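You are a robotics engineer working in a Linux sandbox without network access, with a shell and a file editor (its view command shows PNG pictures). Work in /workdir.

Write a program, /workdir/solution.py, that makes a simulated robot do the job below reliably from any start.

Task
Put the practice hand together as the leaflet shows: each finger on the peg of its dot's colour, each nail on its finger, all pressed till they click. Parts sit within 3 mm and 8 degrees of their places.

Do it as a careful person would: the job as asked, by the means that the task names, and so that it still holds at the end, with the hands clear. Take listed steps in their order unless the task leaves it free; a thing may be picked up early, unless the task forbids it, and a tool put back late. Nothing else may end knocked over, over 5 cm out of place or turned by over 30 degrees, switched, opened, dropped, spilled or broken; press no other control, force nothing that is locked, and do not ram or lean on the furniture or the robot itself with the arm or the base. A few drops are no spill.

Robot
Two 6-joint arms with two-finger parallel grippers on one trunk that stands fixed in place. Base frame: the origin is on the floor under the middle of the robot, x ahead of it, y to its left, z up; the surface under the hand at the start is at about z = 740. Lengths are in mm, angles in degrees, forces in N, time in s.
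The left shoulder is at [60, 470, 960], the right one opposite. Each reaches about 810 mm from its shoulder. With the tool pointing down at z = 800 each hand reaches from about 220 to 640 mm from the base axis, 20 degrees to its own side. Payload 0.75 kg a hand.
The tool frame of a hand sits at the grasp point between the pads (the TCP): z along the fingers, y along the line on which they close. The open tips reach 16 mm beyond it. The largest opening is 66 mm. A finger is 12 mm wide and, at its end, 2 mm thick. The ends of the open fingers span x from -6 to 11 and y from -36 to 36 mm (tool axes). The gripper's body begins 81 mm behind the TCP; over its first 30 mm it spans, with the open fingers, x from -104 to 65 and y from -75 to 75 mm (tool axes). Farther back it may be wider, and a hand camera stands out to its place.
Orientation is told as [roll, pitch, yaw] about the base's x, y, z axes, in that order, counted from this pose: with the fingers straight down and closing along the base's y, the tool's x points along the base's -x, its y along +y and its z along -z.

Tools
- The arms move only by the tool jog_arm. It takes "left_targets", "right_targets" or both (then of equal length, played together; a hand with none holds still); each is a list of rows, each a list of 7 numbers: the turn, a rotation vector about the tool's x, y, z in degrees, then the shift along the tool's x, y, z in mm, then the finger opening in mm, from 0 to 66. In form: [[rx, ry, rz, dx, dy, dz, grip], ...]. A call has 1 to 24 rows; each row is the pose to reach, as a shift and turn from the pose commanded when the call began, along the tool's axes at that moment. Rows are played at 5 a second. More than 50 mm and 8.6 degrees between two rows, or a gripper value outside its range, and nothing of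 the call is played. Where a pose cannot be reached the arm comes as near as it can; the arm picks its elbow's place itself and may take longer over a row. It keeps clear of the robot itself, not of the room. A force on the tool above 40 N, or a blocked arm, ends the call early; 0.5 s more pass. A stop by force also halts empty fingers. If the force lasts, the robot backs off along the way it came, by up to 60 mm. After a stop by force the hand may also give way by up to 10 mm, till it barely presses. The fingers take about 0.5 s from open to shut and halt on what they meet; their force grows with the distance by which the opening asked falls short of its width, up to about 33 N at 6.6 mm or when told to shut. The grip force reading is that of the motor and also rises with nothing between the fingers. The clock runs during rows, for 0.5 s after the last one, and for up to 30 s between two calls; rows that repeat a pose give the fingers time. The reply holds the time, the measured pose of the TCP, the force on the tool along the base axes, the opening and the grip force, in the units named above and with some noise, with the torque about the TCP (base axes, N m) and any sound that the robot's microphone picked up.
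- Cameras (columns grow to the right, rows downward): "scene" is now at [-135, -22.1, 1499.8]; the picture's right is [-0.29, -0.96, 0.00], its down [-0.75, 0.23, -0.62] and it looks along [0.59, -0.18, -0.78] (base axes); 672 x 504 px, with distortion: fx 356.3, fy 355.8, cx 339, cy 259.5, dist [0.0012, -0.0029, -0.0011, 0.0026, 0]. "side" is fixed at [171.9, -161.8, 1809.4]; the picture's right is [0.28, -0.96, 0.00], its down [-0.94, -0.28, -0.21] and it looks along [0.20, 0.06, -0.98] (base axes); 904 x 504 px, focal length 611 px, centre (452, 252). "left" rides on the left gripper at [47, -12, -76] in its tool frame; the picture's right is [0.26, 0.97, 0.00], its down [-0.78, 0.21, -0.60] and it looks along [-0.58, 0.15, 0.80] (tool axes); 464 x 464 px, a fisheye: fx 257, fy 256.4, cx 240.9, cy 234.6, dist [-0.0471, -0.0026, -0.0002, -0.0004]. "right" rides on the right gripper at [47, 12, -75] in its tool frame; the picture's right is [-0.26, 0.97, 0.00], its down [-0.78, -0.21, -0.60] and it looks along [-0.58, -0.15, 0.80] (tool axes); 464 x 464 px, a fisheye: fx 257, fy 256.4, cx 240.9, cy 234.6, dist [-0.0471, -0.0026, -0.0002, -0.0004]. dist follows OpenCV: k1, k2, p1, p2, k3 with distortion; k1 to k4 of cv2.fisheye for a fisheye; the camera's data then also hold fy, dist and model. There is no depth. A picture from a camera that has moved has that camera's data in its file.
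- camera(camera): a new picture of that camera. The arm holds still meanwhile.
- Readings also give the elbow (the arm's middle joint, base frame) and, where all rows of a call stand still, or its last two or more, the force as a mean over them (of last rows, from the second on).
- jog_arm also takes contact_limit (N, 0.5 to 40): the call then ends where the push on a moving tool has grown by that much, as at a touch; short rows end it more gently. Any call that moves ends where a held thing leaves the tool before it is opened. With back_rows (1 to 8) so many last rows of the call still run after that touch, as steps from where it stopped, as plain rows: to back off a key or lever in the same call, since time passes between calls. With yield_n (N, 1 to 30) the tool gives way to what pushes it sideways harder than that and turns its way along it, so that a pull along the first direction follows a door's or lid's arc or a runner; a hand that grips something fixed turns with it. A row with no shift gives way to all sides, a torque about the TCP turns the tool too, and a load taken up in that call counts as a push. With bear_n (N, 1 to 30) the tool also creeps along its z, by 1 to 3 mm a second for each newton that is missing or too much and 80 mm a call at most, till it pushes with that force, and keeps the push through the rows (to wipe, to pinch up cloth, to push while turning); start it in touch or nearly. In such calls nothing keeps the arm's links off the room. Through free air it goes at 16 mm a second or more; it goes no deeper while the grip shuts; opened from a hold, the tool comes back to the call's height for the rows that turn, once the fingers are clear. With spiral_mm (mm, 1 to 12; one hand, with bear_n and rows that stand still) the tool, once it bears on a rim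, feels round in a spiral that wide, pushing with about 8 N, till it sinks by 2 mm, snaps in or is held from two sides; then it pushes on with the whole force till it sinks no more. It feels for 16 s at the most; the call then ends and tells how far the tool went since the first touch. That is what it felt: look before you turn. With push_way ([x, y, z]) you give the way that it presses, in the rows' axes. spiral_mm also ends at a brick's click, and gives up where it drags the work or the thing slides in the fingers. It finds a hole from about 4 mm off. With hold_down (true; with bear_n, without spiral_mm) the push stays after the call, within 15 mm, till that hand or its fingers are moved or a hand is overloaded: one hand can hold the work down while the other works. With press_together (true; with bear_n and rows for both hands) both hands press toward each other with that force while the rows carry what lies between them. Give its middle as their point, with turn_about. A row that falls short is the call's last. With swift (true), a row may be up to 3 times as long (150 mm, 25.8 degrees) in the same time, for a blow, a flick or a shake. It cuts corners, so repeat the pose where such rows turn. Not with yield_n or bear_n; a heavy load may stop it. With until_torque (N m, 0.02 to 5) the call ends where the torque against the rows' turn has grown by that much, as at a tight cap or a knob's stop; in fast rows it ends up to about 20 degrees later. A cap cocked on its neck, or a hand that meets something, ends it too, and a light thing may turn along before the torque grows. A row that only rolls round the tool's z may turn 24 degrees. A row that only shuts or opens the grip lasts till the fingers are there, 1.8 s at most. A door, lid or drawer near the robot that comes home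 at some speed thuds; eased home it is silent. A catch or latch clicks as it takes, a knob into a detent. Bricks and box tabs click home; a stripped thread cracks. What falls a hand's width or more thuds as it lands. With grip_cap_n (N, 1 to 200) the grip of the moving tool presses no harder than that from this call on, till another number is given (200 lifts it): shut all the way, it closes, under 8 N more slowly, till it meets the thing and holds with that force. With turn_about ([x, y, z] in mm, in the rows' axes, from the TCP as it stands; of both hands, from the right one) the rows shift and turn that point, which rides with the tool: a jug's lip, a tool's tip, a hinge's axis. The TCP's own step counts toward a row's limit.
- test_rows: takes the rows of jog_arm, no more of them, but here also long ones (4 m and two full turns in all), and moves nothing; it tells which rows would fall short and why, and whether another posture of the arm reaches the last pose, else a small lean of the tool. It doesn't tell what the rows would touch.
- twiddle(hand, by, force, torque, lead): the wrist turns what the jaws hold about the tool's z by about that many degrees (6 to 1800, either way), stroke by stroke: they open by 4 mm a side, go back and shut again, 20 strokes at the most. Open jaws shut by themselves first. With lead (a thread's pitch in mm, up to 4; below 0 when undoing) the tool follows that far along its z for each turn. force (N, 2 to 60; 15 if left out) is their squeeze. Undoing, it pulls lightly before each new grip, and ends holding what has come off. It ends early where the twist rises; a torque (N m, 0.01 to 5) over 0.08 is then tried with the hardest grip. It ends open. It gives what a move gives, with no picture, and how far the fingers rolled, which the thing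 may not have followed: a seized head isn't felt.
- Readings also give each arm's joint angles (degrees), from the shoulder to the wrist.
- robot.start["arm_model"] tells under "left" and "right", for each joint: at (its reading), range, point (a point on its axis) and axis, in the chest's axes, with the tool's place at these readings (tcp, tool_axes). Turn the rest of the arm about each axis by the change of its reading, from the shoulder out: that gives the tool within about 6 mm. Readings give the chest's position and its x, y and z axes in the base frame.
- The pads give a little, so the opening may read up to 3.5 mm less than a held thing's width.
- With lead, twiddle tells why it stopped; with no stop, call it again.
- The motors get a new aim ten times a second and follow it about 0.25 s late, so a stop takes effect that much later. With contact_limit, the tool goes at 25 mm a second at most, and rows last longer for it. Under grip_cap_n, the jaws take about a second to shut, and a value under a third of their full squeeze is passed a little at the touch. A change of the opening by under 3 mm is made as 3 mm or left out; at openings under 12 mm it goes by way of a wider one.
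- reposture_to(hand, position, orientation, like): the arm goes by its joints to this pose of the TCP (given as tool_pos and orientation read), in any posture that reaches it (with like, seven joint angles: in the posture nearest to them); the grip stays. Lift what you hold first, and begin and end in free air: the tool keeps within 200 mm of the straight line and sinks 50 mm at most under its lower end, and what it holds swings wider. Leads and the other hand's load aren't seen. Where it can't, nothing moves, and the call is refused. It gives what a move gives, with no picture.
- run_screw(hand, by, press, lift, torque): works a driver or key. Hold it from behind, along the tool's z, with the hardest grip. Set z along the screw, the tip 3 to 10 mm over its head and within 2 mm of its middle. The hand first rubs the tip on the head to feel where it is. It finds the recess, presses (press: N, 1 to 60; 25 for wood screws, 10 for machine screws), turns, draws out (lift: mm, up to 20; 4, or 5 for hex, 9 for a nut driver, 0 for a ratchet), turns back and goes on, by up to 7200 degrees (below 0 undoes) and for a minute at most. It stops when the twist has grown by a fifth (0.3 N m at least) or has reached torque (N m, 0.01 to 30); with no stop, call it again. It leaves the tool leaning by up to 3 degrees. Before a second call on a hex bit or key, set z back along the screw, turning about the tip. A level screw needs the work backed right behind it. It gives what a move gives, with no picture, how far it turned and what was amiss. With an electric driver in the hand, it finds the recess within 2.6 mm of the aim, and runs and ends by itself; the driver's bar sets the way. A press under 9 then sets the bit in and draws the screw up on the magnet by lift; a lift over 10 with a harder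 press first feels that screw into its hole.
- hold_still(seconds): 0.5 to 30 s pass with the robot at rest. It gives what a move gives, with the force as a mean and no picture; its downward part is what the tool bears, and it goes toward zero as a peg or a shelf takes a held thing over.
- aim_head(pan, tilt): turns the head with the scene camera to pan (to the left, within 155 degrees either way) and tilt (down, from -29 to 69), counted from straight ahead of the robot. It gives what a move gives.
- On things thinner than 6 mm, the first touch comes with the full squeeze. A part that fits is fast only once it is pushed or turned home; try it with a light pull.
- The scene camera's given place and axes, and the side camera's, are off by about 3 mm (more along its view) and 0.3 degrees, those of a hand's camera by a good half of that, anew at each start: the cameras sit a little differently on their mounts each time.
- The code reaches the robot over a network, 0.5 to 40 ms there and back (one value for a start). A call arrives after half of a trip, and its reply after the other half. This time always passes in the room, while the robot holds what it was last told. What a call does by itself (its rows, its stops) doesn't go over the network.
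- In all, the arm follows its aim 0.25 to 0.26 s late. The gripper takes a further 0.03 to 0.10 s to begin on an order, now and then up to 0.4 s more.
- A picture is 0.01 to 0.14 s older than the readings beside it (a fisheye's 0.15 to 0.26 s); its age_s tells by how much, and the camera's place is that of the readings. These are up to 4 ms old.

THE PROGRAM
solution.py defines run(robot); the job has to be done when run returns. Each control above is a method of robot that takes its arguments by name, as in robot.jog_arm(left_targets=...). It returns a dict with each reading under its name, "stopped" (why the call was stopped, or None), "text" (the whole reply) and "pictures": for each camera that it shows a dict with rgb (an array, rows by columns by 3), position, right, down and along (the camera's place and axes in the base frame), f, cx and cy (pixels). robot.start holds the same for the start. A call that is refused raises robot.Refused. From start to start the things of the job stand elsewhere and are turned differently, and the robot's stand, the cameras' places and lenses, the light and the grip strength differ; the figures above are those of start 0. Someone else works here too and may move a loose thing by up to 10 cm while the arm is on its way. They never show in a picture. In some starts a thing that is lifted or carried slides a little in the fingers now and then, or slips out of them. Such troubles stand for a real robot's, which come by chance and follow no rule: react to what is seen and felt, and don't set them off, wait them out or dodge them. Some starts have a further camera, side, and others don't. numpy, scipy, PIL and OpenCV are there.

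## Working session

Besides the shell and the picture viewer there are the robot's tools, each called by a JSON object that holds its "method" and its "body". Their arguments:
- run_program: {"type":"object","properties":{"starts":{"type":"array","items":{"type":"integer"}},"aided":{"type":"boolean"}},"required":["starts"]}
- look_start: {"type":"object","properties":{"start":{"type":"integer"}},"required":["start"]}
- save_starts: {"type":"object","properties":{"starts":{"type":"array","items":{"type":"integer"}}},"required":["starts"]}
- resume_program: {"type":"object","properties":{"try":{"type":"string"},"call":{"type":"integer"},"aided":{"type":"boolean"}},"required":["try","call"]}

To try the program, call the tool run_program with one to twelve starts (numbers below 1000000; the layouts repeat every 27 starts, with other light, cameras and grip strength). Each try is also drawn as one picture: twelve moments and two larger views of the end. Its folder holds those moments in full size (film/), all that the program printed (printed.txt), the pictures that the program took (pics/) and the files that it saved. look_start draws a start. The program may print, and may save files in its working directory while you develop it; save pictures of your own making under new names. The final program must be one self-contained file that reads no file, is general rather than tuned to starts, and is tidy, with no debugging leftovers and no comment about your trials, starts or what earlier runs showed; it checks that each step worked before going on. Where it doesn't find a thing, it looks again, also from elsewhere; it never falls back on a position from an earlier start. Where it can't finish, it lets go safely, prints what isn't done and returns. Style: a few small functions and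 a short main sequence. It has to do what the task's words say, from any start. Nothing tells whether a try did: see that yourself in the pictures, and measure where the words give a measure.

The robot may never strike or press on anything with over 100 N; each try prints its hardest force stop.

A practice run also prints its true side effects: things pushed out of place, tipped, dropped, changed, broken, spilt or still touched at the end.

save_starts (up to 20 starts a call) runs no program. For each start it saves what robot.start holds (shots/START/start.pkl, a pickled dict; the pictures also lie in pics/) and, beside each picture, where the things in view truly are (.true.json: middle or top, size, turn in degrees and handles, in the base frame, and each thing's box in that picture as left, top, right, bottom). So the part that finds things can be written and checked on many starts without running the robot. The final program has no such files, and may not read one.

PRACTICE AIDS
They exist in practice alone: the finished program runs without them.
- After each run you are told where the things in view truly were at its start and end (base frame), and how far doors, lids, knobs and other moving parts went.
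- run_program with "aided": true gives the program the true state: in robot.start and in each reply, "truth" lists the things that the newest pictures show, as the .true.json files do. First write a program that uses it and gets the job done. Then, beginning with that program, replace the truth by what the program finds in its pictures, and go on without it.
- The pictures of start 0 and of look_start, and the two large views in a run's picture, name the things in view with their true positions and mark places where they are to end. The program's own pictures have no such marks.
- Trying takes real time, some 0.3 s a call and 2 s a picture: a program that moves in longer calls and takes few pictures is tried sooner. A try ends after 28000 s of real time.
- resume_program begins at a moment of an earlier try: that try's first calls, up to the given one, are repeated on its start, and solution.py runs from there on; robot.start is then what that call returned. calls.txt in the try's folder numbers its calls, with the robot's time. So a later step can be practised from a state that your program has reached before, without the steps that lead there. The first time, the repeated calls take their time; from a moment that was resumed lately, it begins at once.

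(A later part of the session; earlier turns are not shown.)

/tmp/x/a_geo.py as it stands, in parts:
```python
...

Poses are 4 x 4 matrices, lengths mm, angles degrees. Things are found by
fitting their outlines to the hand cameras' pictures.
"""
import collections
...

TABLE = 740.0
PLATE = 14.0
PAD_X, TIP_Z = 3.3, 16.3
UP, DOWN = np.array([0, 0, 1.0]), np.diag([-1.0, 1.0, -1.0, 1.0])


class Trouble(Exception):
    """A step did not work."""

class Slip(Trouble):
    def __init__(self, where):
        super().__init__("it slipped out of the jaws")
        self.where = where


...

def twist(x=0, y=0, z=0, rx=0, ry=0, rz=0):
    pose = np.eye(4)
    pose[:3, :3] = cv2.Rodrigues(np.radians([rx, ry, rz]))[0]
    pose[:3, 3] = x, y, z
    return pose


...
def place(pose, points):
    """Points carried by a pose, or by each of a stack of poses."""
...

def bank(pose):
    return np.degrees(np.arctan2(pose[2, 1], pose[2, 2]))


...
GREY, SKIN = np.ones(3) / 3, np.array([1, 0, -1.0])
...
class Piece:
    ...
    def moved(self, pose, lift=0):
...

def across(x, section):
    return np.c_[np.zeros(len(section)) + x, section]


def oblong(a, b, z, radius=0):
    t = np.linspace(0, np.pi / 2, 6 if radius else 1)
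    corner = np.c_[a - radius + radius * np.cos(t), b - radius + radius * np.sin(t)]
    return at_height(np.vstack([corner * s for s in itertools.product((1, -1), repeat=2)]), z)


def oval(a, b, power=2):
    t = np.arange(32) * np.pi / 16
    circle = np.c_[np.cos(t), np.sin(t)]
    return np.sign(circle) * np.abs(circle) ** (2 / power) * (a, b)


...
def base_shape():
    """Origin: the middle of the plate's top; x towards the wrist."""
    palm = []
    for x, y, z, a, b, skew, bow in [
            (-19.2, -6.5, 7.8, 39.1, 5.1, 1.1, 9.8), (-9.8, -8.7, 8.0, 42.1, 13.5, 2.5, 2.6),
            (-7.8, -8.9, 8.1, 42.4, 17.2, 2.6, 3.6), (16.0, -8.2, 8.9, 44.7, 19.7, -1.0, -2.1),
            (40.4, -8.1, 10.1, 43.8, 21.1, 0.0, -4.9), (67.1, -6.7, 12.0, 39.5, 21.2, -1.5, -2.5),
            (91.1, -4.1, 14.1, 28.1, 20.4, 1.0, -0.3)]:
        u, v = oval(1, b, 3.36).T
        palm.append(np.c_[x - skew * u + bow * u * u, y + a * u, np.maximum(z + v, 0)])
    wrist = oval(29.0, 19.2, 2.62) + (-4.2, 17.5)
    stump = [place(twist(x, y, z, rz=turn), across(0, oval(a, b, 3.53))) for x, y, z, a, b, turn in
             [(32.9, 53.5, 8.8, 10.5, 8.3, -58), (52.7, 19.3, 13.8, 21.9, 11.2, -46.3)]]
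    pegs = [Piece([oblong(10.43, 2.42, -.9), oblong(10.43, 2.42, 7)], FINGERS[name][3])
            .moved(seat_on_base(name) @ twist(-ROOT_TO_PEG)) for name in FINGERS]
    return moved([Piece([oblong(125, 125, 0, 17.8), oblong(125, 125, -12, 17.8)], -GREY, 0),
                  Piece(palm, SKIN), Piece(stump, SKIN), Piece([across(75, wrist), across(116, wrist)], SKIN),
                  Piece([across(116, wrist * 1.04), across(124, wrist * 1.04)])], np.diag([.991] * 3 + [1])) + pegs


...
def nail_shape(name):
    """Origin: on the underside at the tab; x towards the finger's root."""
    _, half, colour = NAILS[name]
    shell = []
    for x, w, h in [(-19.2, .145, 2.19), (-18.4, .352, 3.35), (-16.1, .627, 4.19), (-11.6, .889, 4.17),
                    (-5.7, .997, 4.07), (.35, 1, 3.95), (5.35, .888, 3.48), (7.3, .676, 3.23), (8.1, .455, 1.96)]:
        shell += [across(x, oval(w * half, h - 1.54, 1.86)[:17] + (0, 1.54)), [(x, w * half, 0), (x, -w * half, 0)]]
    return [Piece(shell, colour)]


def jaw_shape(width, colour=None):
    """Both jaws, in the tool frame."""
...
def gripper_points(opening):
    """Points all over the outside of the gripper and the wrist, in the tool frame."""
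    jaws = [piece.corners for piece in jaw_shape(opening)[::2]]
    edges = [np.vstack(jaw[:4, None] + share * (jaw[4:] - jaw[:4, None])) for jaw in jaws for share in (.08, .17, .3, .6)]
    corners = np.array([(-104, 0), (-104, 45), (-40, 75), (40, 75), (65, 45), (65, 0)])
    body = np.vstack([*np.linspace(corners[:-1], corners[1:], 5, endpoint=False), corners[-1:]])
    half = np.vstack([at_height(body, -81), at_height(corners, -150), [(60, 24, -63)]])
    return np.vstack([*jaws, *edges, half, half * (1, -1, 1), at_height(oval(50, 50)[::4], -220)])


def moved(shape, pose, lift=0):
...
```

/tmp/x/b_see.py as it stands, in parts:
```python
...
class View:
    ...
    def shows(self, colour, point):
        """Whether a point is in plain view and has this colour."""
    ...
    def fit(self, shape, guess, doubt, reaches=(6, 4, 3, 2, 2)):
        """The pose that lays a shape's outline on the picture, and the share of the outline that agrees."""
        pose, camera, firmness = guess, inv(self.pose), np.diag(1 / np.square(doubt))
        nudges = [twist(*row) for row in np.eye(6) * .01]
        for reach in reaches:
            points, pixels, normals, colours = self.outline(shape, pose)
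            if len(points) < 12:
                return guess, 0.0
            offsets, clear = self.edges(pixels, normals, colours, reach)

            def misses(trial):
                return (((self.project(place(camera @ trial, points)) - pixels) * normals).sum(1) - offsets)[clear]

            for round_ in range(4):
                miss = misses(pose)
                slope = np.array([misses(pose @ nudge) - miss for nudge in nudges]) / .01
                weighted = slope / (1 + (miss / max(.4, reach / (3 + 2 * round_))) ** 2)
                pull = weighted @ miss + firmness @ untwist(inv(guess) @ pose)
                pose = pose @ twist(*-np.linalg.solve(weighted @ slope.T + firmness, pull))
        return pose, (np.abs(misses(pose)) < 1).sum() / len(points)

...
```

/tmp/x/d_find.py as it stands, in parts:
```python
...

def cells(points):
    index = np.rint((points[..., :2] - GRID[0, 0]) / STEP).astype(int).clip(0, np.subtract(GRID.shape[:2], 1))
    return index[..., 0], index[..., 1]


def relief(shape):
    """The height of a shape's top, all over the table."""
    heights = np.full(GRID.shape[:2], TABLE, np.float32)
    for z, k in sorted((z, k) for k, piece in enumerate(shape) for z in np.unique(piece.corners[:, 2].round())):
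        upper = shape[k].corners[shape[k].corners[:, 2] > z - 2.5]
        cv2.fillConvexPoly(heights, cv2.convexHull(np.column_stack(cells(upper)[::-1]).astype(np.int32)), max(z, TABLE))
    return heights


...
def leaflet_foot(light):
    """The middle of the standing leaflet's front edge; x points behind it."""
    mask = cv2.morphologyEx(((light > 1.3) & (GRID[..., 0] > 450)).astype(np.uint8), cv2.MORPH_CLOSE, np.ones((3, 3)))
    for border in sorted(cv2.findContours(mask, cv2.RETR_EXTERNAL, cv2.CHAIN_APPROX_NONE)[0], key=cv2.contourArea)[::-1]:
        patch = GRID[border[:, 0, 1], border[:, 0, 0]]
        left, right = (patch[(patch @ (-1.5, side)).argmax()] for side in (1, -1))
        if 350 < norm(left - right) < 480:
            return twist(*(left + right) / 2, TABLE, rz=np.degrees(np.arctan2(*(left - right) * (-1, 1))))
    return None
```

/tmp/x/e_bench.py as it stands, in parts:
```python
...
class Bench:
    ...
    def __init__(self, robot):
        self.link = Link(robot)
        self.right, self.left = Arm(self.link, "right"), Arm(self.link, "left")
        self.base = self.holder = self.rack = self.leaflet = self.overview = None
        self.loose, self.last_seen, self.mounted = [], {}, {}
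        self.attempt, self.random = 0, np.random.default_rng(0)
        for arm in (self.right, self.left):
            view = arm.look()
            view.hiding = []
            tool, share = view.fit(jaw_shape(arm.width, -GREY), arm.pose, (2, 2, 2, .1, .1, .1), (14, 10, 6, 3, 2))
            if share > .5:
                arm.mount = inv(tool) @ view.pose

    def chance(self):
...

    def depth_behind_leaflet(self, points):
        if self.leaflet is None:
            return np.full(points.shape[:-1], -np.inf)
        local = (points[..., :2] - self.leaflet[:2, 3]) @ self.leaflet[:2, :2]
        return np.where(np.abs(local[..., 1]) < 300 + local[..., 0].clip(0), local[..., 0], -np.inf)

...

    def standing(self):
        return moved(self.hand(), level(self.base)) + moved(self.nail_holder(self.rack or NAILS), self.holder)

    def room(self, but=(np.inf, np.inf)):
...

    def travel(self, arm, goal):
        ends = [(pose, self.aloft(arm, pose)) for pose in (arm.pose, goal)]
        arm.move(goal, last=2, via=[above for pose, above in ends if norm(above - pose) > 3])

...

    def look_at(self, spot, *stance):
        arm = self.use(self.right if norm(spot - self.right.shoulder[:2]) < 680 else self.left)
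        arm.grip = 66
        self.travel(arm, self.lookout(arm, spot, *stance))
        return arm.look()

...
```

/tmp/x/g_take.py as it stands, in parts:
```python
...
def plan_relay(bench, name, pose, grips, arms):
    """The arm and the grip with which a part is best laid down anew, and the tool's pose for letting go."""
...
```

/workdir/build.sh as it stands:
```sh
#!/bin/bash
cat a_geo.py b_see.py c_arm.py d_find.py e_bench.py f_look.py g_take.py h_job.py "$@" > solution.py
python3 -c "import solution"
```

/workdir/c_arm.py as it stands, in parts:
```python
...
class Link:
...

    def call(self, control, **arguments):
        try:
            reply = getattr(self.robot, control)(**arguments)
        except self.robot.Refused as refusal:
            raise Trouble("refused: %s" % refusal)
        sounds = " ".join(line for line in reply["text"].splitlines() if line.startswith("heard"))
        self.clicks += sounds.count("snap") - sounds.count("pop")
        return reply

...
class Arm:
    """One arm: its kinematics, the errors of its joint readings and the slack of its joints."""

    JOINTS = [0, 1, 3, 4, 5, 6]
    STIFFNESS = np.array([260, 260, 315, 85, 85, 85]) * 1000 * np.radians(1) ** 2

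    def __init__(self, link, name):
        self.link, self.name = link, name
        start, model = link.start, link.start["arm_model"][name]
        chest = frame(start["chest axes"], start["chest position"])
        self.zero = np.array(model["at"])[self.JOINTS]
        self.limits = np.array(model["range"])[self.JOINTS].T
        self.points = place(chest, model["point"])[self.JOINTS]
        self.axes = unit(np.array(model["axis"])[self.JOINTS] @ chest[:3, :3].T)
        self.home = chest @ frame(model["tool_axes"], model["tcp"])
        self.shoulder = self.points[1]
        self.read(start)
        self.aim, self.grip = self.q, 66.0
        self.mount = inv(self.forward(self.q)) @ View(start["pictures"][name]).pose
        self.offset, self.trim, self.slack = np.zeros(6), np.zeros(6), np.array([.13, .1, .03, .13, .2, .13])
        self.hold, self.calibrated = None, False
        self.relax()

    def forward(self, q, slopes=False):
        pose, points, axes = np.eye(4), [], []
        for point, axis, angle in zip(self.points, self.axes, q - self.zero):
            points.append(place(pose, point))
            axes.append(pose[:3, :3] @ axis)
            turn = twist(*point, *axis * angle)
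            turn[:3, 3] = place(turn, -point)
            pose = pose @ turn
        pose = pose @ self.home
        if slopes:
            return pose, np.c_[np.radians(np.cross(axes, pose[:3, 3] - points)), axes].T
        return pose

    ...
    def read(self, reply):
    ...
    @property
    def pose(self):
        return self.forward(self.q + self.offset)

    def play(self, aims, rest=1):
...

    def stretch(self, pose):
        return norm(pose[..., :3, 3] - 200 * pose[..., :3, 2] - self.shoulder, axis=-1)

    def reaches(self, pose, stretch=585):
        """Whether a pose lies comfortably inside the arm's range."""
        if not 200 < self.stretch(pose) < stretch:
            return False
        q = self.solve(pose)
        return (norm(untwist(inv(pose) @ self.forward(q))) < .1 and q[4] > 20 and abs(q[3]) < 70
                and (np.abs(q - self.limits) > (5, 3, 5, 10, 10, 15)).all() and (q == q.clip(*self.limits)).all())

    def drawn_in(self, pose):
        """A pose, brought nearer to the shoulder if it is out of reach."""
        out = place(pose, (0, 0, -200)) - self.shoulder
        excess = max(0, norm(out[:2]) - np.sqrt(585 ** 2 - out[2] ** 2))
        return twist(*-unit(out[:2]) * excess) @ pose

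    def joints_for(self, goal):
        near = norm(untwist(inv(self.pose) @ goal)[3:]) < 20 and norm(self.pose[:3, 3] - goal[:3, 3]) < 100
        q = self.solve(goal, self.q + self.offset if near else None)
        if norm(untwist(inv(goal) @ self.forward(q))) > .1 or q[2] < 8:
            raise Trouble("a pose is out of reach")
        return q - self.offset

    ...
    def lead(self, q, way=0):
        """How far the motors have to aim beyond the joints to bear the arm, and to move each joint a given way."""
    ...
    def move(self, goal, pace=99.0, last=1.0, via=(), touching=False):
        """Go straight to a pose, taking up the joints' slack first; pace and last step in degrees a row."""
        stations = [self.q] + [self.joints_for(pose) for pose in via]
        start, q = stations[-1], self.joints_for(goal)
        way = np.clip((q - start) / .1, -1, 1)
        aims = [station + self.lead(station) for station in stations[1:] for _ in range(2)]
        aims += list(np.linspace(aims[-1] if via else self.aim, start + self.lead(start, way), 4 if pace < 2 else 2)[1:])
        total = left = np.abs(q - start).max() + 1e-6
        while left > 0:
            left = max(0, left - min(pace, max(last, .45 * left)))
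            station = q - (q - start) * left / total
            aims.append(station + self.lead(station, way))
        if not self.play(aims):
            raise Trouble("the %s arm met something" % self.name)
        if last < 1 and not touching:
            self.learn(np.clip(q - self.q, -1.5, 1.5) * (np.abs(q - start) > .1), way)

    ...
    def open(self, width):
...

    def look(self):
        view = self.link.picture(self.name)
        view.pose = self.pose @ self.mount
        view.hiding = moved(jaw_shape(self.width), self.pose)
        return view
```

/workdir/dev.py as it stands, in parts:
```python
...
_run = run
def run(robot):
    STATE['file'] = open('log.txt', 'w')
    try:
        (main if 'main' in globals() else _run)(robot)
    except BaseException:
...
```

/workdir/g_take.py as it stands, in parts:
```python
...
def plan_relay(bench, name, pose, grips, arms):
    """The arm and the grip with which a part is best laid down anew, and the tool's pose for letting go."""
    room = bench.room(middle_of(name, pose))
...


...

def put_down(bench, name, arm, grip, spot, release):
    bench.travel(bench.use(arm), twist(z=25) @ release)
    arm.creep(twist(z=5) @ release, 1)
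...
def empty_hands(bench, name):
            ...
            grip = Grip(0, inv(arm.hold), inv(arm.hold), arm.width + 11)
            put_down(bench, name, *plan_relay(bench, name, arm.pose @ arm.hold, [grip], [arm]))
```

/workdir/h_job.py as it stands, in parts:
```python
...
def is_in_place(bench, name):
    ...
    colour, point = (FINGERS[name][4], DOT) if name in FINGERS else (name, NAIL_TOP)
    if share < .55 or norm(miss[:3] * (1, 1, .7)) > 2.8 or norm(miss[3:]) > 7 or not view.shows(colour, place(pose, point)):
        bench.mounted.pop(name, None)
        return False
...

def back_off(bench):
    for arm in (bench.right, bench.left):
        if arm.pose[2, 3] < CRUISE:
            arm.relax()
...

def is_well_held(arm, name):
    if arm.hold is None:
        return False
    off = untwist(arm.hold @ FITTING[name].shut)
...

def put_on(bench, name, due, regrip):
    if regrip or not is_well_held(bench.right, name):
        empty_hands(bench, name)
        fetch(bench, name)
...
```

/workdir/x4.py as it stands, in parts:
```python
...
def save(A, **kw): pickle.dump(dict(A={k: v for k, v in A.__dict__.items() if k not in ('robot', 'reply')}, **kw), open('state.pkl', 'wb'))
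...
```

```bash
cd /workdir && mkdir -p old/v8 && cp ?_*.py dev.py old/v8/ && python3 - <<'EOF'
def edit(path, *pairs):
    s = open(path).read()
    for a, b in pairs:
        assert s.count(a) == 1, (path, a, s.count(a))
        s = s.replace(a, b)
    open(path, 'w').write(s)

edit('a_geo.py',
('''Poses are 4 x 4 matrices, lengths mm, angles degrees. Things are found by
fitting their outlines to the hand cameras' pictures.
''', '''The head's camera finds things roughly; their exact poses come from fitting
their outlines to the hand cameras' pictures. The right hand fits every part.
A part that is out of its reach, or does not lie face up, is first laid down
anew. A part counts as done when it is seen in its seat and has been heard to
click. Poses are 4 x 4 matrices, lengths mm, angles degrees, forces N.
'''),
('''TABLE = 740.0
PLATE = 14.0
PAD_X, TIP_Z = 3.3, 16.3
UP, DOWN = np.array([0, 0, 1.0]), np.diag([-1.0, 1.0, -1.0, 1.0])
''', '''TABLE = 740.0
PLATE = 14.0  # the top of the base's plate, over the table
PAD_X, TIP_Z = 3.3, 16.3  # the middle of the jaws' tips, in the tool frame
STRETCH = 585  # the farthest that a wrist works from its shoulder
UP = np.array([0, 0, 1.0])
DOWN = np.diag([-1.0, 1.0, -1.0, 1.0])  # the tool, pointing straight down
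'''),
('''class Slip(Trouble):
''', '''class Slip(Trouble):
    """A held part was lost over a point of the table."""

'''),
('''def twist(x=0, y=0, z=0, rx=0, ry=0, rz=0):
''', '''def twist(x=0, y=0, z=0, rx=0, ry=0, rz=0):
    """The pose with this shift and this rotation vector."""
'''),
('''def bank(pose):
''', '''def bank(pose):
    """How far a thing is rolled about its length."""
'''),
('''def across(x, section):
''', '''def across(x, section):
    """An outline in y and z, set at a given x."""
'''),
('''def oblong(a, b, z, radius=0):
''', '''def oblong(a, b, z, radius=0):
    """A level rectangle with half sides a and b and rounded corners."""
'''),
('''def oval(a, b, power=2):
''', '''def oval(a, b, power=2):
    """An outline with half axes a and b; the higher the power, the squarer."""
'''),
('''    edges = [np.vstack(jaw[:4, None] + share * (jaw[4:] - jaw[:4, None])) for jaw in jaws for share in (.08, .17, .3, .6)]
''', '''    edges = [np.vstack(jaw[:4, None] + share * (jaw[4:] - jaw[:4, None]))
             for jaw in jaws for share in (.08, .17, .3, .6)]
'''),
('''    palm = []
    for x, y, z''', '''    palm = []
    # the palm's cross-sections: middle, half axes, and how they skew and bow along x
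    for x, y, z'''),
('''    shell = []
    for x, w, h in''', '''    shell = []
    # cross-sections: place, share of the full width, height
    for x, w, h in'''),
)

edit('b_see.py',
('''        """The pose that lays a shape's outline on the picture, and the share of the outline that agrees."""
''', '''        """The pose that lays a shape's outline on the picture, and the share of the outline that agrees.

        `doubt` tells how far the guess may be off along and about each axis, `reaches` how many pixels
        from the outline edges are sought in each round.
        """
'''),
)

edit('c_arm.py',
('''    def call(self, control, **arguments):
''', '''    def call(self, control, **arguments):
        """Use a control and listen; its reply."""
'''),
('''    JOINTS = [0, 1, 3, 4, 5, 6]
    STIFFNESS = np.array([260, 260, 315, 85, 85, 85]) * 1000 * np.radians(1) ** 2
''', '''    JOINTS = [0, 1, 3, 4, 5, 6]  # the readings of the joints that move
    STIFFNESS = np.array([260, 260, 315, 85, 85, 85]) * 1000 * np.radians(1) ** 2  # N mm for a degree squared
'''),
('''        self.hold, self.calibrated = None, False
''', '''        self.hold = None  # the pose of a held part in the tool frame
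        self.calibrated = False
'''),
('''    def forward(self, q, slopes=False):
''', '''    def forward(self, q, slopes=False):
        """The tool's pose at these joint angles; with slopes, also how it changes with each."""
'''),
('''    def pose(self):
''', '''    def pose(self):
        """Where the tool truly is."""
'''),
('''    def stretch(self, pose):
''', '''    def stretch(self, pose):
        """The distance from the shoulder to the wrist."""
'''),
('stretch=585', 'stretch=STRETCH'), ('np.sqrt(585 ** 2', 'np.sqrt(STRETCH ** 2'),
('''    def joints_for(self, goal):
''', '''    def joints_for(self, goal):
        """The joint readings at which the tool truly has this pose."""
'''),
('''        aims += list(np.linspace(aims[-1] if via else self.aim, start + self.lead(start, way), 4 if pace < 2 else 2)[1:])
''', '''        taut = start + self.lead(start, way)
        aims += list(np.linspace(aims[-1] if via else self.aim, taut, 4 if pace < 2 else 2)[1:])
'''),
('''    def look(self):
''', '''    def look(self):
        """A picture from this hand's camera."""
'''),
)

edit('d_find.py',
('''def cells(points):
''', '''def cells(points):
    """The rows and columns of the grid that some points lie over."""
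'''),
('''        cv2.fillConvexPoly(heights, cv2.convexHull(np.column_stack(cells(upper)[::-1]).astype(np.int32)), max(z, TABLE))
''', '''        hull = cv2.convexHull(np.column_stack(cells(upper)[::-1]).astype(np.int32))
        cv2.fillConvexPoly(heights, hull, max(z, TABLE))
'''),
('''    for border in sorted(cv2.findContours(mask, cv2.RETR_EXTERNAL, cv2.CHAIN_APPROX_NONE)[0], key=cv2.contourArea)[::-1]:
''', '''    borders = cv2.findContours(mask, cv2.RETR_EXTERNAL, cv2.CHAIN_APPROX_NONE)[0]
    for border in sorted(borders, key=cv2.contourArea, reverse=True):
'''),
)

edit('e_bench.py',
('''        self.base = self.holder = self.rack = self.leaflet = self.overview = None
        self.loose, self.last_seen, self.mounted = [], {}, {}
''', '''        self.base = self.holder = self.leaflet = None  # their poses
        self.overview = None  # the newest picture of the whole table
        self.rack = None  # the order of the nails on the holder
        self.loose = []  # spots where fingers lie
        self.last_seen = {}  # where each part was when it was last seen, laid down or lost
        self.mounted = {}  # the pose on the base of each part that is fitted
'''),
('''        for arm in (self.right, self.left):
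            view = arm.look()
            view.hiding = []
            tool, share = view.fit(jaw_shape(arm.width, -GREY), arm.pose, (2, 2, 2, .1, .1, .1), (14, 10, 6, 3, 2))
            if share > .5:
                arm.mount = inv(tool) @ view.pose
''', '''        self.right.find_jaws()
        self.left.find_jaws()
'''),
('''    def depth_behind_leaflet(self, points):
''', '''    def depth_behind_leaflet(self, points):
        """How far some points lie behind the leaflet's foot; below zero in front of it."""
'''),
('''    def standing(self):
''', '''    def standing(self):
        """The shapes of the hand and of the nail holder, where they stand."""
'''),
('''    def travel(self, arm, goal):
''', '''    def travel(self, arm, goal):
        """Go to a pose over the top of everything."""
'''),
('''    def look_at(self, spot, *stance):
''', '''    def look_at(self, spot, *stance):
        """A close picture of a spot, by the hand that can get there."""
'''),
)
edit('c_arm.py',
('''        view.hiding = moved(jaw_shape(self.width), self.pose)
        return view
''', '''        view.hiding = moved(jaw_shape(self.width), self.pose)
        return view

    def find_jaws(self):
        """Correct the camera's place on the hand by where its picture shows the jaws."""
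        view = self.look()
        view.hiding = []
        tool, share = view.fit(jaw_shape(self.width, -GREY), self.pose, (2, 2, 2, .1, .1, .1), (14, 10, 6, 3, 2))
        if share > .5:
            self.mount = inv(tool) @ view.pose
'''))

edit('g_take.py',
('''def put_down(bench, name, arm, grip, spot, release):
''', '''def put_down(bench, name, arm, spot, release):
    """Lay the held part on a spot and draw the jaws away from it."""
'''),
('put_down(bench, name, arm, grip, spot, release)\n    raise', 'put_down(bench, name, arm, spot, release)\n    raise'),
('''            put_down(bench, name, *plan_relay(bench, name, arm.pose @ arm.hold, [grip], [arm]))
''', '''            *_, spot, release = plan_relay(bench, name, arm.pose @ arm.hold, [grip], [arm])
            put_down(bench, name, arm, spot, release)
'''),
('''"""The arm and the grip with which a part is best laid down anew, and the tool's pose for letting go."""''',
 '''"""How a part is best laid down anew: the arm, the grip, the new spot, and the tool's pose for letting go."""'''),
)

edit('h_job.py',
('''    if share < .55 or norm(miss[:3] * (1, 1, .7)) > 2.8 or norm(miss[3:]) > 7 or not view.shows(colour, place(pose, point)):
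''', '''    close = norm(miss[:3] * (1, 1, .7)) < 2.8 and norm(miss[3:]) < 7
    if not (share > .55 and close and view.shows(colour, place(pose, point))):
'''),
('''def back_off(bench):
''', '''def back_off(bench):
    """Lift any hand that is low down straight up."""
'''),
('''def is_well_held(arm, name):
''', '''def is_well_held(arm, name):
    """Whether the jaws hold a part about as it has to be held for fitting."""
'''),
('''def put_on(bench, name, due, regrip):
''', '''def put_on(bench, name, due, regrip):
    """Fetch a part unless it is in the jaws already, set it on its seat and press it."""
'''),
('''def run(robot):
''', '''def run(robot):
    """Fit the parts in the leaflet's order; any that fail get a second turn."""
'''),
)
s=open('h_job.py').read().rstrip('\n')+'\n'; open('h_job.py','w').write(s)
s=open('dev.py').read()
if not s.startswith('\n'): open('dev.py','w').write('\n\n'+s)
EOF
./build.sh; awk 'length>120{print FILENAME": "FNR": "length}' solution.py; wc -l solution.py; grep -n -B3 '^# ----' solution.py | head -80; ./build.sh dev.py
```

```text
1505 solution.py
37-        self.where = where
38-
39-
40:# ---------------------------------------------------------------- geometry
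--
93-    return row[0]
94-
95-
96:# ------------------------------------------------------------------ shapes
--
292-POSTS = [twist(y=y) for y in range(-80, 81, 40)]
293-
294-
295:# ------------------------------------------------------------------ seeing
--
473-        return best[1]
474-
475-
476:# ------------------------------------------------------------------ moving
--
707-            self.mount = inv(tool) @ view.pose
708-
709-
710:# ----------------------------------------------------------------- finding
--
808-    return None
809-
810-
811:# --------------------------------------------------------------- the bench
--
965-        arm.calibrated, self.base = True, base_of(x)
966-
967-
968:# ------------------------------------------------------- looking for the parts
--
1127-        bench.mounted[finger] = SEATS[finger] @ peg @ twist(rz=np.degrees(slot[1] / slot[0])) @ inv(peg)
1128-
1129-
1130:# ------------------------------------------------------------ taking the parts
--
1314-            put_down(bench, name, arm, spot, release)
1315-
1316-
1317:# ----------------------------------------------------------- fitting the parts
--
1425-    return bench.link.clicks >= due
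1426-
1427-
1428:# ----------------------------------------------------------------- the job
```

{"method": "run_program", "body": {"starts": [2020,2021,2022,2023,2024,2025,2026,2027,2028,2029,2030,2031]}}

```text
start 2020: the program ran to its end; ended at 991 s after 552 calls; force stops 0; side effects: none; picture: runs/048_start2020/film.png
truly, at the start (base frame, mm): practice thumb middle [421.0, 68.0, 748.0], turned 126.0 degrees; red false nail middle [356.0, -550.0, 768.0], turned -31.0 degrees; practice index finger middle [583.0, 136.0, 748.0], turned 31.0 degrees; pink false nail middle [353.0, -432.0, 768.0], turned -69.0 degrees; practice middle finger middle [433.0, -62.0, 748.0], turned -25.0 degrees; white false nail middle [354.0, -511.0, 768.0], turned -85.0 degrees; practice ring finger middle [318.0, 204.0, 748.0], turned -164.0 degrees; purple false nail middle [356.0, -591.0, 768.0], turned -101.0 degrees; practice little finger middle [560.0, -12.0, 748.0], turned 57.0 degrees; teal false nail middle [354.0, -470.0, 768.0], turned -117.0 degrees; practice hand base middle [520.0, -250.0, 766.0], turned -90.0 degrees
truly, at the end (base frame, mm): practice thumb middle [536.0, -170.0, 762.0], turned -90.0 degrees; red false nail middle [522.0, -147.0, 764.0], turned -90.0 degrees; practice index finger middle [469.0, -214.0, 762.0], turned -89.0 degrees; pink false nail middle [437.0, -203.0, 764.0], turned -89.0 degrees; practice middle finger middle [456.0, -246.0, 762.0], turned -90.0 degrees; white false nail middle [416.0, -243.0, 764.0], turned -90.0 degrees; practice ring finger middle [462.0, -279.0, 762.0], turned -90.0 degrees; purple false nail middle [426.0, -287.0, 764.0], turned -88.0 degrees; practice little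 finger middle [481.0, -308.0, 762.0], turned -90.0 degrees; teal false nail middle [455.0, -321.0, 764.0], turned -91.0 degrees; nail holder middle [359.0, -512.0, 755.0], turned -89.0 degrees
all ten parts are in place and have clicked

start 2021: the program ran to its end; ended at 1060 s after 591 calls; force stops 0; side effects: none; picture: runs/048_start2021/film.png
truly, at the start (base frame, mm): practice thumb middle [346.0, 91.0, 748.0], turned 27.0 degrees; red false nail middle [462.0, -561.0, 768.0], turned -54.0 degrees; practice index finger middle [460.0, 68.0, 748.0], turned -169.0 degrees; pink false nail middle [505.0, -450.0, 768.0], turned -92.0 degrees; practice middle finger middle [345.0, -44.0, 748.0], turned -85.0 degrees; white false nail middle [475.0, -524.0, 768.0], turned -108.0 degrees; practice ring finger middle [241.0, 107.0, 748.0], turned 19.0 degrees; purple false nail middle [447.0, -598.0, 768.0], turned -124.0 degrees; practice little finger middle [513.0, -39.0, 748.0], turned 29.0 degrees; teal false nail middle [491.0, -487.0, 768.0], turned -140.0 degrees; practice hand base middle [420.0, -250.0, 766.0], turned -90.0 degrees; practice hand leaflet middle [720.0, -129.0, 873.0], turned -73.0 degrees
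truly, at the end (base frame, mm): practice thumb middle [436.0, -170.0, 762.0], turned -92.0 degrees; red false nail middle [423.0, -147.0, 764.0], turned -90.0 degrees; practice index finger middle [369.0, -214.0, 762.0], turned -90.0 degrees; pink false nail middle [337.0, -202.0, 764.0], turned -91.0 degrees; practice middle finger middle [356.0, -246.0, 762.0], turned -90.0 degrees; white false nail middle [316.0, -243.0, 764.0], turned -89.0 degrees; practice ring finger middle [362.0, -279.0, 762.0], turned -90.0 degrees; purple false nail middle [326.0, -286.0, 764.0], turned -92.0 degrees; practice little finger middle [381.0, -308.0, 762.0], turned -90.0 degrees; teal false nail middle [355.0, -321.0, 764.0], turned -91.0 degrees; nail holder middle [482.0, -525.0, 755.0], turned -112.0 degrees
ring: it slipped out of the jaws
all ten parts are in place and have clicked

start 2022: the program ran to its end; ended at 996 s after 549 calls; force stops 0; side effects: none; picture: runs/048_start2022/film.png
truly, at the start (base frame, mm): practice thumb middle [448.0, 36.0, 748.0], turned 153.0 degrees; red false nail middle [529.0, -646.0, 768.0], turned -41.0 degrees; practice index finger middle [408.0, -84.0, 748.0], turned -155.0 degrees; pink false nail middle [547.0, -529.0, 768.0], turned -79.0 degrees; practice middle finger middle [289.0, -94.0, 748.0], turned -89.0 degrees; white false nail middle [534.0, -607.0, 768.0], turned -95.0 degrees; practice ring finger middle [453.0, 197.0, 748.0], turned -82.0 degrees; purple false nail middle [522.0, -686.0, 768.0], turned -111.0 degrees; practice little finger middle [532.0, -53.0, 748.0], turned -61.0 degrees; teal false nail middle [541.0, -567.0, 768.0], turned -127.0 degrees; practice hand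 base middle [470.0, -300.0, 766.0], turned -90.0 degrees
truly, at the end (base frame, mm): practice thumb middle [486.0, -220.0, 762.0], turned -90.0 degrees; red false nail middle [473.0, -197.0, 764.0], turned -90.0 degrees; practice index finger middle [419.0, -263.0, 762.0], turned -90.0 degrees; pink false nail middle [387.0, -252.0, 764.0], turned -90.0 degrees; practice middle finger middle [406.0, -296.0, 762.0], turned -90.0 degrees; white false nail middle [366.0, -293.0, 764.0], turned -90.0 degrees; practice ring finger middle [412.0, -329.0, 762.0], turned -90.0 degrees; purple false nail middle [376.0, -337.0, 764.0], turned -90.0 degrees; practice little finger middle [431.0, -357.0, 762.0], turned -90.0 degrees; teal false nail middle [405.0, -371.0, 764.0], turned -90.0 degrees; nail holder middle [539.0, -608.0, 755.0], turned -99.0 degrees
all ten parts are in place and have clicked

start 2023: the program ran to its end; ended at 1140 s after 614 calls; force stops 0; side effects: none; picture: runs/048_start2023/film.png
truly, at the start (base frame, mm): practice thumb middle [361.0, 114.0, 748.0], turned -112.0 degrees; red false nail middle [490.0, -655.0, 768.0], turned -34.0 degrees; practice index finger middle [483.0, 194.0, 748.0], turned 117.0 degrees; pink false nail middle [493.0, -536.0, 768.0], turned -72.0 degrees; practice middle finger middle [326.0, -109.0, 748.0], turned 139.0 degrees; white false nail middle [490.0, -616.0, 768.0], turned -88.0 degrees; practice ring finger middle [421.0, 12.0, 748.0], turned 138.0 degrees; purple false nail middle [488.0, -695.0, 768.0], turned -104.0 degrees; practice little finger middle [472.0, -85.0, 748.0], turned 7.0 degrees; teal false nail middle [492.0, -575.0, 768.0], turned -120.0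 degrees; practice hand base middle [470.0, -300.0, 766.0], turned -90.0 degrees
truly, at the end (base frame, mm): practice thumb middle [485.0, -220.0, 762.0], turned -89.0 degrees; red false nail middle [471.0, -198.0, 764.0], turned -89.0 degrees; practice index finger middle [420.0, -263.0, 762.0], turned -90.0 degrees; pink false nail middle [388.0, -251.0, 764.0], turned -92.0 degrees; practice middle finger middle [406.0, -296.0, 762.0], turned -90.0 degrees; white false nail middle [366.0, -293.0, 764.0], turned -90.0 degrees; practice ring finger middle [412.0, -329.0, 762.0], turned -90.0 degrees; purple false nail middle [376.0, -337.0, 764.0], turned -89.0 degrees; practice little finger middle [431.0, -358.0, 762.0], turned -90.0 degrees; teal false nail middle [405.0, -371.0, 764.0], turned -89.0 degrees; nail holder middle [496.0, -615.0, 755.0], turned -92.0 degrees
all ten parts are in place and have clicked

start 2024: the program ran to its end; ended at 1080 s after 588 calls; force stops 0; side effects: none; picture: runs/048_start2024/film.png
truly, at the start (base frame, mm): practice thumb middle [340.0, 16.0, 748.0], turned -170.0 degrees; red false nail middle [366.0, -534.0, 768.0], turned -2.0 degrees; practice index finger middle [309.0, 187.0, 748.0], turned -37.0 degrees; pink false nail middle [306.0, -431.0, 768.0], turned -40.0 degrees; practice middle finger middle [258.0, 39.0, 748.0], turned -10.0 degrees; white false nail middle [346.0, -500.0, 768.0], turned -56.0 degrees; practice ring finger middle [424.0, 281.0, 748.0], turned -71.0 degrees; purple false nail middle [386.0, -569.0, 768.0], turned -72.0 degrees; practice little finger middle [501.0, 28.0, 748.0], turned -169.0 degrees; teal false nail middle [326.0, -465.0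, 768.0], turned -88.0 degrees; practice hand base middle [470.0, -200.0, 766.0], turned -90.0 degrees
truly, at the end (base frame, mm): practice thumb middle [486.0, -120.0, 762.0], turned -90.0 degrees; red false nail middle [472.0, -98.0, 764.0], turned -89.0 degrees; practice index finger middle [419.0, -165.0, 762.0], turned -88.0 degrees; pink false nail middle [387.0, -154.0, 764.0], turned -88.0 degrees; practice middle finger middle [406.0, -196.0, 762.0], turned -90.0 degrees; white false nail middle [366.0, -193.0, 764.0], turned -90.0 degrees; practice ring finger middle [412.0, -229.0, 762.0], turned -90.0 degrees; purple false nail middle [376.0, -237.0, 764.0], turned -90.0 degrees; practice little finger middle [430.0, -258.0, 762.0], turned -90.0 degrees; teal false nail middle [405.0, -271.0, 764.0], turned -91.0 degrees; nail holder middle [349.0, -495.0, 755.0], turned -61.0 degrees
all ten parts are in place and have clicked

start 2025: the program ran to its end; ended at 1238 s after 680 calls; force stops 0; side effects: none; picture: runs/048_start2025/film.png
truly, at the start (base frame, mm): practice thumb middle [382.0, 206.0, 748.0], turned -125.0 degrees; red false nail middle [410.0, -522.0, 768.0], turned -54.0 degrees; practice index finger middle [270.0, 57.0, 748.0], turned -163.0 degrees; pink false nail middle [454.0, -412.0, 768.0], turned -92.0 degrees; practice middle finger middle [381.0, 16.0, 748.0], turned -10.0 degrees; white false nail middle [423.0, -486.0, 768.0], turned -108.0 degrees; practice ring finger middle [505.0, 28.0, 748.0], turned 61.0 degrees; purple false nail middle [394.0, -559.0, 768.0], turned -124.0 degrees; practice little finger middle [536.0, 139.0, 748.0], turned 41.0 degrees; teal false nail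 middle [439.0, -448.0, 768.0], turned -140.0 degrees; practice hand base middle [470.0, -200.0, 766.0], turned -90.0 degrees
truly, at the end (base frame, mm): practice thumb middle [486.0, -120.0, 762.0], turned -88.0 degrees; red false nail middle [471.0, -98.0, 764.0], turned -88.0 degrees; practice index finger middle [420.0, -163.0, 762.0], turned -90.0 degrees; pink false nail middle [388.0, -152.0, 764.0], turned -91.0 degrees; practice middle finger middle [407.0, -195.0, 762.0], turned -92.0 degrees; white false nail middle [367.0, -190.0, 764.0], turned -91.0 degrees; practice ring finger middle [412.0, -229.0, 762.0], turned -90.0 degrees; purple false nail middle [377.0, -237.0, 764.0], turned -88.0 degrees; practice little finger middle [431.0, -257.0, 762.0], turned -90.0 degrees; teal false nail middle [405.0, -271.0, 764.0], turned -91.0 degrees; nail holder middle [426.0, -487.0, 755.0], turned -113.0 degrees
thumb: it is not where it was
all ten parts are in place and have clicked

start 2026: the program ran to its end; ended at 1103 s after 599 calls; force stops 0; side effects: none; picture: runs/048_start2026/film.png
truly, at the start (base frame, mm): practice thumb middle [248.0, 153.0, 748.0], turned -140.0 degrees; red false nail middle [416.0, -537.0, 768.0], turned 4.0 degrees; practice index finger middle [509.0, -42.0, 748.0], turned 111.0 degrees; pink false nail middle [346.0, -441.0, 768.0], turned -34.0 degrees; practice middle finger middle [377.0, 195.0, 748.0], turned -28.0 degrees; white false nail middle [392.0, -506.0, 768.0], turned -50.0 degrees; practice ring finger middle [527.0, 46.0, 748.0], turned 56.0 degrees; purple false nail middle [438.0, -570.0, 768.0], turned -66.0 degrees; practice little finger middle [408.0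, -17.0, 748.0], turned 29.0 degrees; teal false nail middle [369.0, -472.0, 768.0], turned -82.0 degrees; practice hand base middle [370.0, -250.0, 766.0], turned -90.0 degrees; practice hand leaflet middle [635.0, -373.0, 873.0], turned -97.0 degrees
truly, at the end (base frame, mm): practice thumb middle [386.0, -170.0, 762.0], turned -91.0 degrees; red false nail middle [373.0, -147.0, 764.0], turned -92.0 degrees; practice index finger middle [320.0, -213.0, 762.0], turned -91.0 degrees; pink false nail middle [288.0, -201.0, 764.0], turned -91.0 degrees; practice middle finger middle [306.0, -246.0, 762.0], turned -90.0 degrees; white false nail middle [266.0, -242.0, 764.0], turned -92.0 degrees; practice ring finger middle [312.0, -279.0, 762.0], turned -90.0 degrees; purple false nail middle [276.0, -286.0, 764.0], turned -88.0 degrees; practice little finger middle [331.0, -308.0, 762.0], turned -90.0 degrees; teal false nail middle [305.0, -321.0, 764.0], turned -90.0 degrees; nail holder middle [398.0, -500.0, 755.0], turned -55.0 degrees
all ten parts are in place and have clicked

start 2027: the program ran to its end; ended at 1382 s after 730 calls; force stops 0; side effects: none; picture: runs/048_start2027/film.png
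truly, at the start (base frame, mm): practice thumb middle [639.0, 135.0, 748.0], turned 174.0 degrees; red false nail middle [336.0, -493.0, 768.0], turned -66.0 degrees; practice index finger middle [320.0, 290.0, 748.0], turned 127.0 degrees; pink false nail middle [401.0, -394.0, 768.0], turned -104.0 degrees; practice middle finger middle [327.0, 123.0, 748.0], turned 9.0 degrees; white false nail middle [356.0, -460.0, 768.0], turned -120.0 degrees; practice ring finger middle [506.0, 89.0, 748.0], turned -137.0 degrees; purple false nail middle [312.0, -526.0, 768.0], turned -136.0 degrees; practice little finger middle [408.0, 95.0, 748.0], turned -68.0 degrees; teal false nail middle [380.0, -426.0, 768.0], turned -152.0 degrees; practice hand base middle [470.0, -150.0, 766.0], turned -90.0 degrees
truly, at the end (base frame, mm): practice thumb middle [484.0, -71.0, 762.0], turned -87.0 degrees; red false nail middle [469.0, -49.0, 764.0], turned -87.0 degrees; practice index finger middle [418.0, -115.0, 762.0], turned -90.0 degrees; pink false nail middle [386.0, -103.0, 764.0], turned -91.0 degrees; practice middle finger middle [405.0, -147.0, 762.0], turned -89.0 degrees; white false nail middle [365.0, -145.0, 764.0], turned -90.0 degrees; practice ring finger middle [412.0, -180.0, 762.0], turned -90.0 degrees; purple false nail middle [376.0, -188.0, 764.0], turned -90.0 degrees; practice little finger middle [430.0, -209.0, 762.0], turned -89.0 degrees; teal false nail middle [405.0, -223.0, 764.0], turned -89.0 degrees; nail holder middle [362.0, -462.0, 755.0], turned -124.0 degrees
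index: it is not where it was
all ten parts are in place and have clicked

start 2028: the program ran to its end; ended at 1057 s after 592 calls; force stops 0; side effects: none; picture: runs/048_start2028/film.png
truly, at the start (base frame, mm): practice thumb middle [520.0, -171.0, 748.0], turned -174.0 degrees; red false nail middle [495.0, -726.0, 768.0], turned -27.0 degrees; practice index finger middle [579.0, 144.0, 748.0], turned 145.0 degrees; pink false nail middle [484.0, -607.0, 768.0], turned -65.0 degrees; practice middle finger middle [356.0, 58.0, 748.0], turned -153.0 degrees; white false nail middle [491.0, -687.0, 768.0], turned -81.0 degrees; practice ring finger middle [403.0, -65.0, 748.0], turned 79.0 degrees; purple false nail middle [498.0, -766.0, 768.0], turned -97.0 degrees; practice little finger middle [559.0, -51.0, 748.0], turned 120.0 degrees; teal false nail middle [488.0, -646.0, 768.0], turned -113.0 degrees; practice hand base middle [470.0, -350.0, 766.0], turned -90.0 degrees
truly, at the end (base frame, mm): practice thumb middle [486.0, -270.0, 762.0], turned -90.0 degrees; red false nail middle [472.0, -247.0, 764.0], turned -90.0 degrees; practice index finger middle [420.0, -313.0, 762.0], turned -91.0 degrees; pink false nail middle [388.0, -301.0, 764.0], turned -91.0 degrees; practice middle finger middle [406.0, -346.0, 762.0], turned -90.0 degrees; white false nail middle [366.0, -342.0, 764.0], turned -90.0 degrees; practice ring finger middle [412.0, -379.0, 762.0], turned -90.0 degrees; purple false nail middle [376.0, -387.0, 764.0], turned -90.0 degrees; practice little finger middle [431.0, -407.0, 762.0], turned -90.0 degrees; teal false nail middle [405.0, -421.0, 764.0], turned -91.0 degrees; nail holder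 middle [500.0, -685.0, 755.0], turned -85.0 degrees
all ten parts are in place and have clicked

start 2029: the program ran to its end; ended at 1025 s after 564 calls; force stops 0; side effects: none; picture: runs/048_start2029/film.png
truly, at the start (base frame, mm): practice thumb middle [284.0, 144.0, 748.0], turned 180.0 degrees; red false nail middle [282.0, -490.0, 768.0], turned -39.0 degrees; practice index finger middle [477.0, 283.0, 748.0], turned -57.0 degrees; pink false nail middle [295.0, -372.0, 768.0], turned -77.0 degrees; practice middle finger middle [235.0, -100.0, 748.0], turned -153.0 degrees; white false nail middle [285.0, -451.0, 768.0], turned -93.0 degrees; practice ring finger middle [422.0, 98.0, 748.0], turned 115.0 degrees; purple false nail middle [276.0, -530.0, 768.0], turned -109.0 degrees; practice little finger middle [435.0, -21.0, 748.0], turned 99.0 degrees; teal false nail middle [291.0, -410.0, 768.0], turned -125.0 degrees; practice hand base middle [420.0, -200.0, 766.0], turned -90.0 degrees; practice hand leaflet middle [696.0, -95.0, 873.0], turned -100.0 degrees; nail holder middle [291.0, -451.0, 755.0], turned -97.0 degrees
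truly, at the end (base frame, mm): practice thumb middle [436.0, -120.0, 762.0], turned -90.0 degrees; red false nail middle [422.0, -97.0, 764.0], turned -91.0 degrees; practice index finger middle [369.0, -164.0, 762.0], turned -89.0 degrees; pink false nail middle [337.0, -153.0, 764.0], turned -90.0 degrees; practice middle finger middle [356.0, -196.0, 762.0], turned -90.0 degrees; white false nail middle [316.0, -193.0, 764.0], turned -90.0 degrees; practice ring finger middle [362.0, -229.0, 762.0], turned -90.0 degrees; purple false nail middle [326.0, -237.0, 764.0], turned -90.0 degrees; practice little finger middle [381.0, -257.0, 762.0], turned -90.0 degrees; teal false nail middle [355.0, -270.0, 764.0], turned -93.0 degrees; nail holder middle [292.0, -451.0, 755.0], turned -97.0 degrees
all ten parts are in place and have clicked

start 2030: the program ran to its end; ended at 1245 s after 669 calls; force stops 0; side effects: none; picture: runs/048_start2030/film.png
truly, at the start (base frame, mm): practice thumb middle [621.0, -66.0, 748.0], turned -143.0 degrees; red false nail middle [474.0, -668.0, 768.0], turned -23.0 degrees; practice index finger middle [337.0, 158.0, 748.0], turned 89.0 degrees; pink false nail middle [454.0, -551.0, 768.0], turned -61.0 degrees; practice middle finger middle [516.0, -98.0, 748.0], turned 58.0 degrees; white false nail middle [466.0, -630.0, 768.0], turned -77.0 degrees; practice ring finger middle [378.0, 27.0, 748.0], turned -77.0 degrees; purple false nail middle [479.0, -708.0, 768.0], turned -93.0 degrees; practice little finger middle [295.0, -124.0, 748.0], turned 64.0 degrees; teal false nail middle [460.0, -590.0, 768.0], turned -109.0 degrees; practice hand base middle [470.0, -300.0, 766.0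], turned -90.0 degrees; practice hand leaflet middle [798.0, -380.0, 873.0], turned -86.0 degrees; nail holder middle [472.0, -629.0, 755.0], turned -81.0 degrees
truly, at the end (base frame, mm): practice thumb middle [486.0, -220.0, 762.0], turned -90.0 degrees; red false nail middle [472.0, -197.0, 764.0], turned -89.0 degrees; practice index finger middle [419.0, -263.0, 762.0], turned -90.0 degrees; pink false nail middle [387.0, -252.0, 764.0], turned -89.0 degrees; practice middle finger middle [406.0, -296.0, 762.0], turned -90.0 degrees; white false nail middle [366.0, -292.0, 764.0], turned -90.0 degrees; practice ring finger middle [412.0, -329.0, 762.0], turned -90.0 degrees; purple false nail middle [376.0, -336.0, 764.0], turned -91.0 degrees; practice little finger middle [431.0, -358.0, 762.0], turned -90.0 degrees; teal false nail middle [405.0, -371.0, 764.0], turned -90.0 degrees; nail holder middle [473.0, -628.0, 755.0], turned -81.0 degrees
all ten parts are in place and have clicked

start 2031: the program ran to its end; ended at 1065 s after 587 calls; force stops 1, the hardest at 42 N; side effects: none; picture: runs/048_start2031/film.png
truly, at the start (base frame, mm): practice thumb middle [409.0, 86.0, 748.0], turned -116.0 degrees; red false nail middle [316.0, -627.0, 768.0], turned -50.0 degrees; practice index finger middle [415.0, -93.0, 748.0], turned -70.0 degrees; pink false nail middle [352.0, -513.0, 768.0], turned -88.0 degrees; practice middle finger middle [595.0, -110.0, 748.0], turned -53.0 degrees; white false nail middle [327.0, -589.0, 768.0], turned -104.0 degrees; practice ring finger middle [515.0, -54.0, 748.0], turned -4.0 degrees; purple false nail middle [303.0, -664.0, 768.0], turned -120.0 degrees; practice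 little finger middle [263.0, -106.0, 748.0], turned -22.0 degrees; teal false nail middle [340.0, -550.0, 768.0], turned -136.0 degrees; practice hand base middle [470.0, -300.0, 766.0], turned -90.0 degrees
truly, at the end (base frame, mm): practice thumb middle [486.0, -220.0, 762.0], turned -90.0 degrees; red false nail middle [472.0, -198.0, 764.0], turned -90.0 degrees; practice index finger middle [419.0, -264.0, 762.0], turned -90.0 degrees; pink false nail middle [387.0, -252.0, 764.0], turned -90.0 degrees; practice middle finger middle [406.0, -296.0, 762.0], turned -90.0 degrees; white false nail middle [366.0, -293.0, 764.0], turned -90.0 degrees; practice ring finger middle [412.0, -329.0, 762.0], turned -90.0 degrees; purple false nail middle [376.0, -337.0, 764.0], turned -90.0 degrees; practice little finger middle [431.0, -358.0, 762.0], turned -90.0 degrees; teal false nail middle [405.0, -371.0, 764.0], turned -91.0 degrees; nail holder middle [331.0, -588.0, 755.0], turned -108.0 degrees
all ten parts are in place and have clicked
```

```bash
cd /workdir && python3 - <<'EOF'
from PIL import Image
im=Image.open('start0/pics/000_side.png'); print(im.size)
im=im.resize((im.width*2,im.height*2),Image.LANCZOS); im.save('view/a.png')
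EOF
ls shots | head -3; ls shots/1/pics; cat shots/1/pics/*scene.true.json | head -c 1500
```

```text
(904, 504)
0
1
10
000_left.json
000_left.png
000_left.true.json
000_right.json
000_right.png
000_right.true.json
000_scene.json
000_scene.png
000_scene.true.json
000_side.json
000_side.png
000_side.true.json
{"time_s": 0.0, "things": [{"name": "practice thumb", "centre": [248.0, 152.0, 748.0], "size": [63.0, 50.0, 17.0], "yaw": -140.0, "tilt": 0, "foot_top_z": [740.0, 757.0], "box": [234, 353, 262, 366]}, {"name": "red false nail", "centre": [415.0, -537.0, 768.0], "size": [27.0, 24.0, 11.0], "yaw": 4.0, "tilt": 0, "foot_top_z": [763.0, 774.0], "box": [489, 264, 500, 272]}, {"name": "practice index finger", "centre": [509.0, -42.0, 748.0], "size": [42.0, 77.0, 17.0], "yaw": 111.0, "tilt": 0, "foot_top_z": [740.0, 757.0], "box": [314, 257, 322, 279]}, {"name": "pink false nail", "centre": [346.0, -441.0, 768.0], "size": [19.0, 28.0, 11.0], "yaw": -34.0, "tilt": 0, "foot_top_z": [763.0, 774.0], "box": [466, 289, 477, 296]}, {"name": "practice middle finger", "centre": [377.0, 195.0, 748.0], "size": [23.0, 89.0, 17.0], "yaw": -28.0, "tilt": 0, "foot_top_z": [740.0, 757.0], "box": [218, 307, 249, 324]}, {"name": "white false nail", "centre": [392.0, -506.0, 768.0], "size": [17.0, 28.0, 11.0], "yaw": -50.0, "tilt": 0, "foot_top_z": [763.0, 774.0], "box": [482, 273, 492, 279]}, {"name": "practice ring finger", "centre": [527.0, 46.0, 748.0], "size": [33.0, 83.0, 17.0], "yaw": 56.0, "tilt": 0, "foot_top_z": [740.0, 757.0], "box": [280, 255, 294, 279]}, {"name": "purple false nail", "centre": [438.0, -570.0, 768.0], "size": [17.0, 29.0, 11.0], "yaw": -66.0, "tilt": 0, "foot_top_z": [763.0, 774.0], "box": [496, 258, 506, 264]}, {"name": "practice little finger", "centre": [408.0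, -17.0, 7
```

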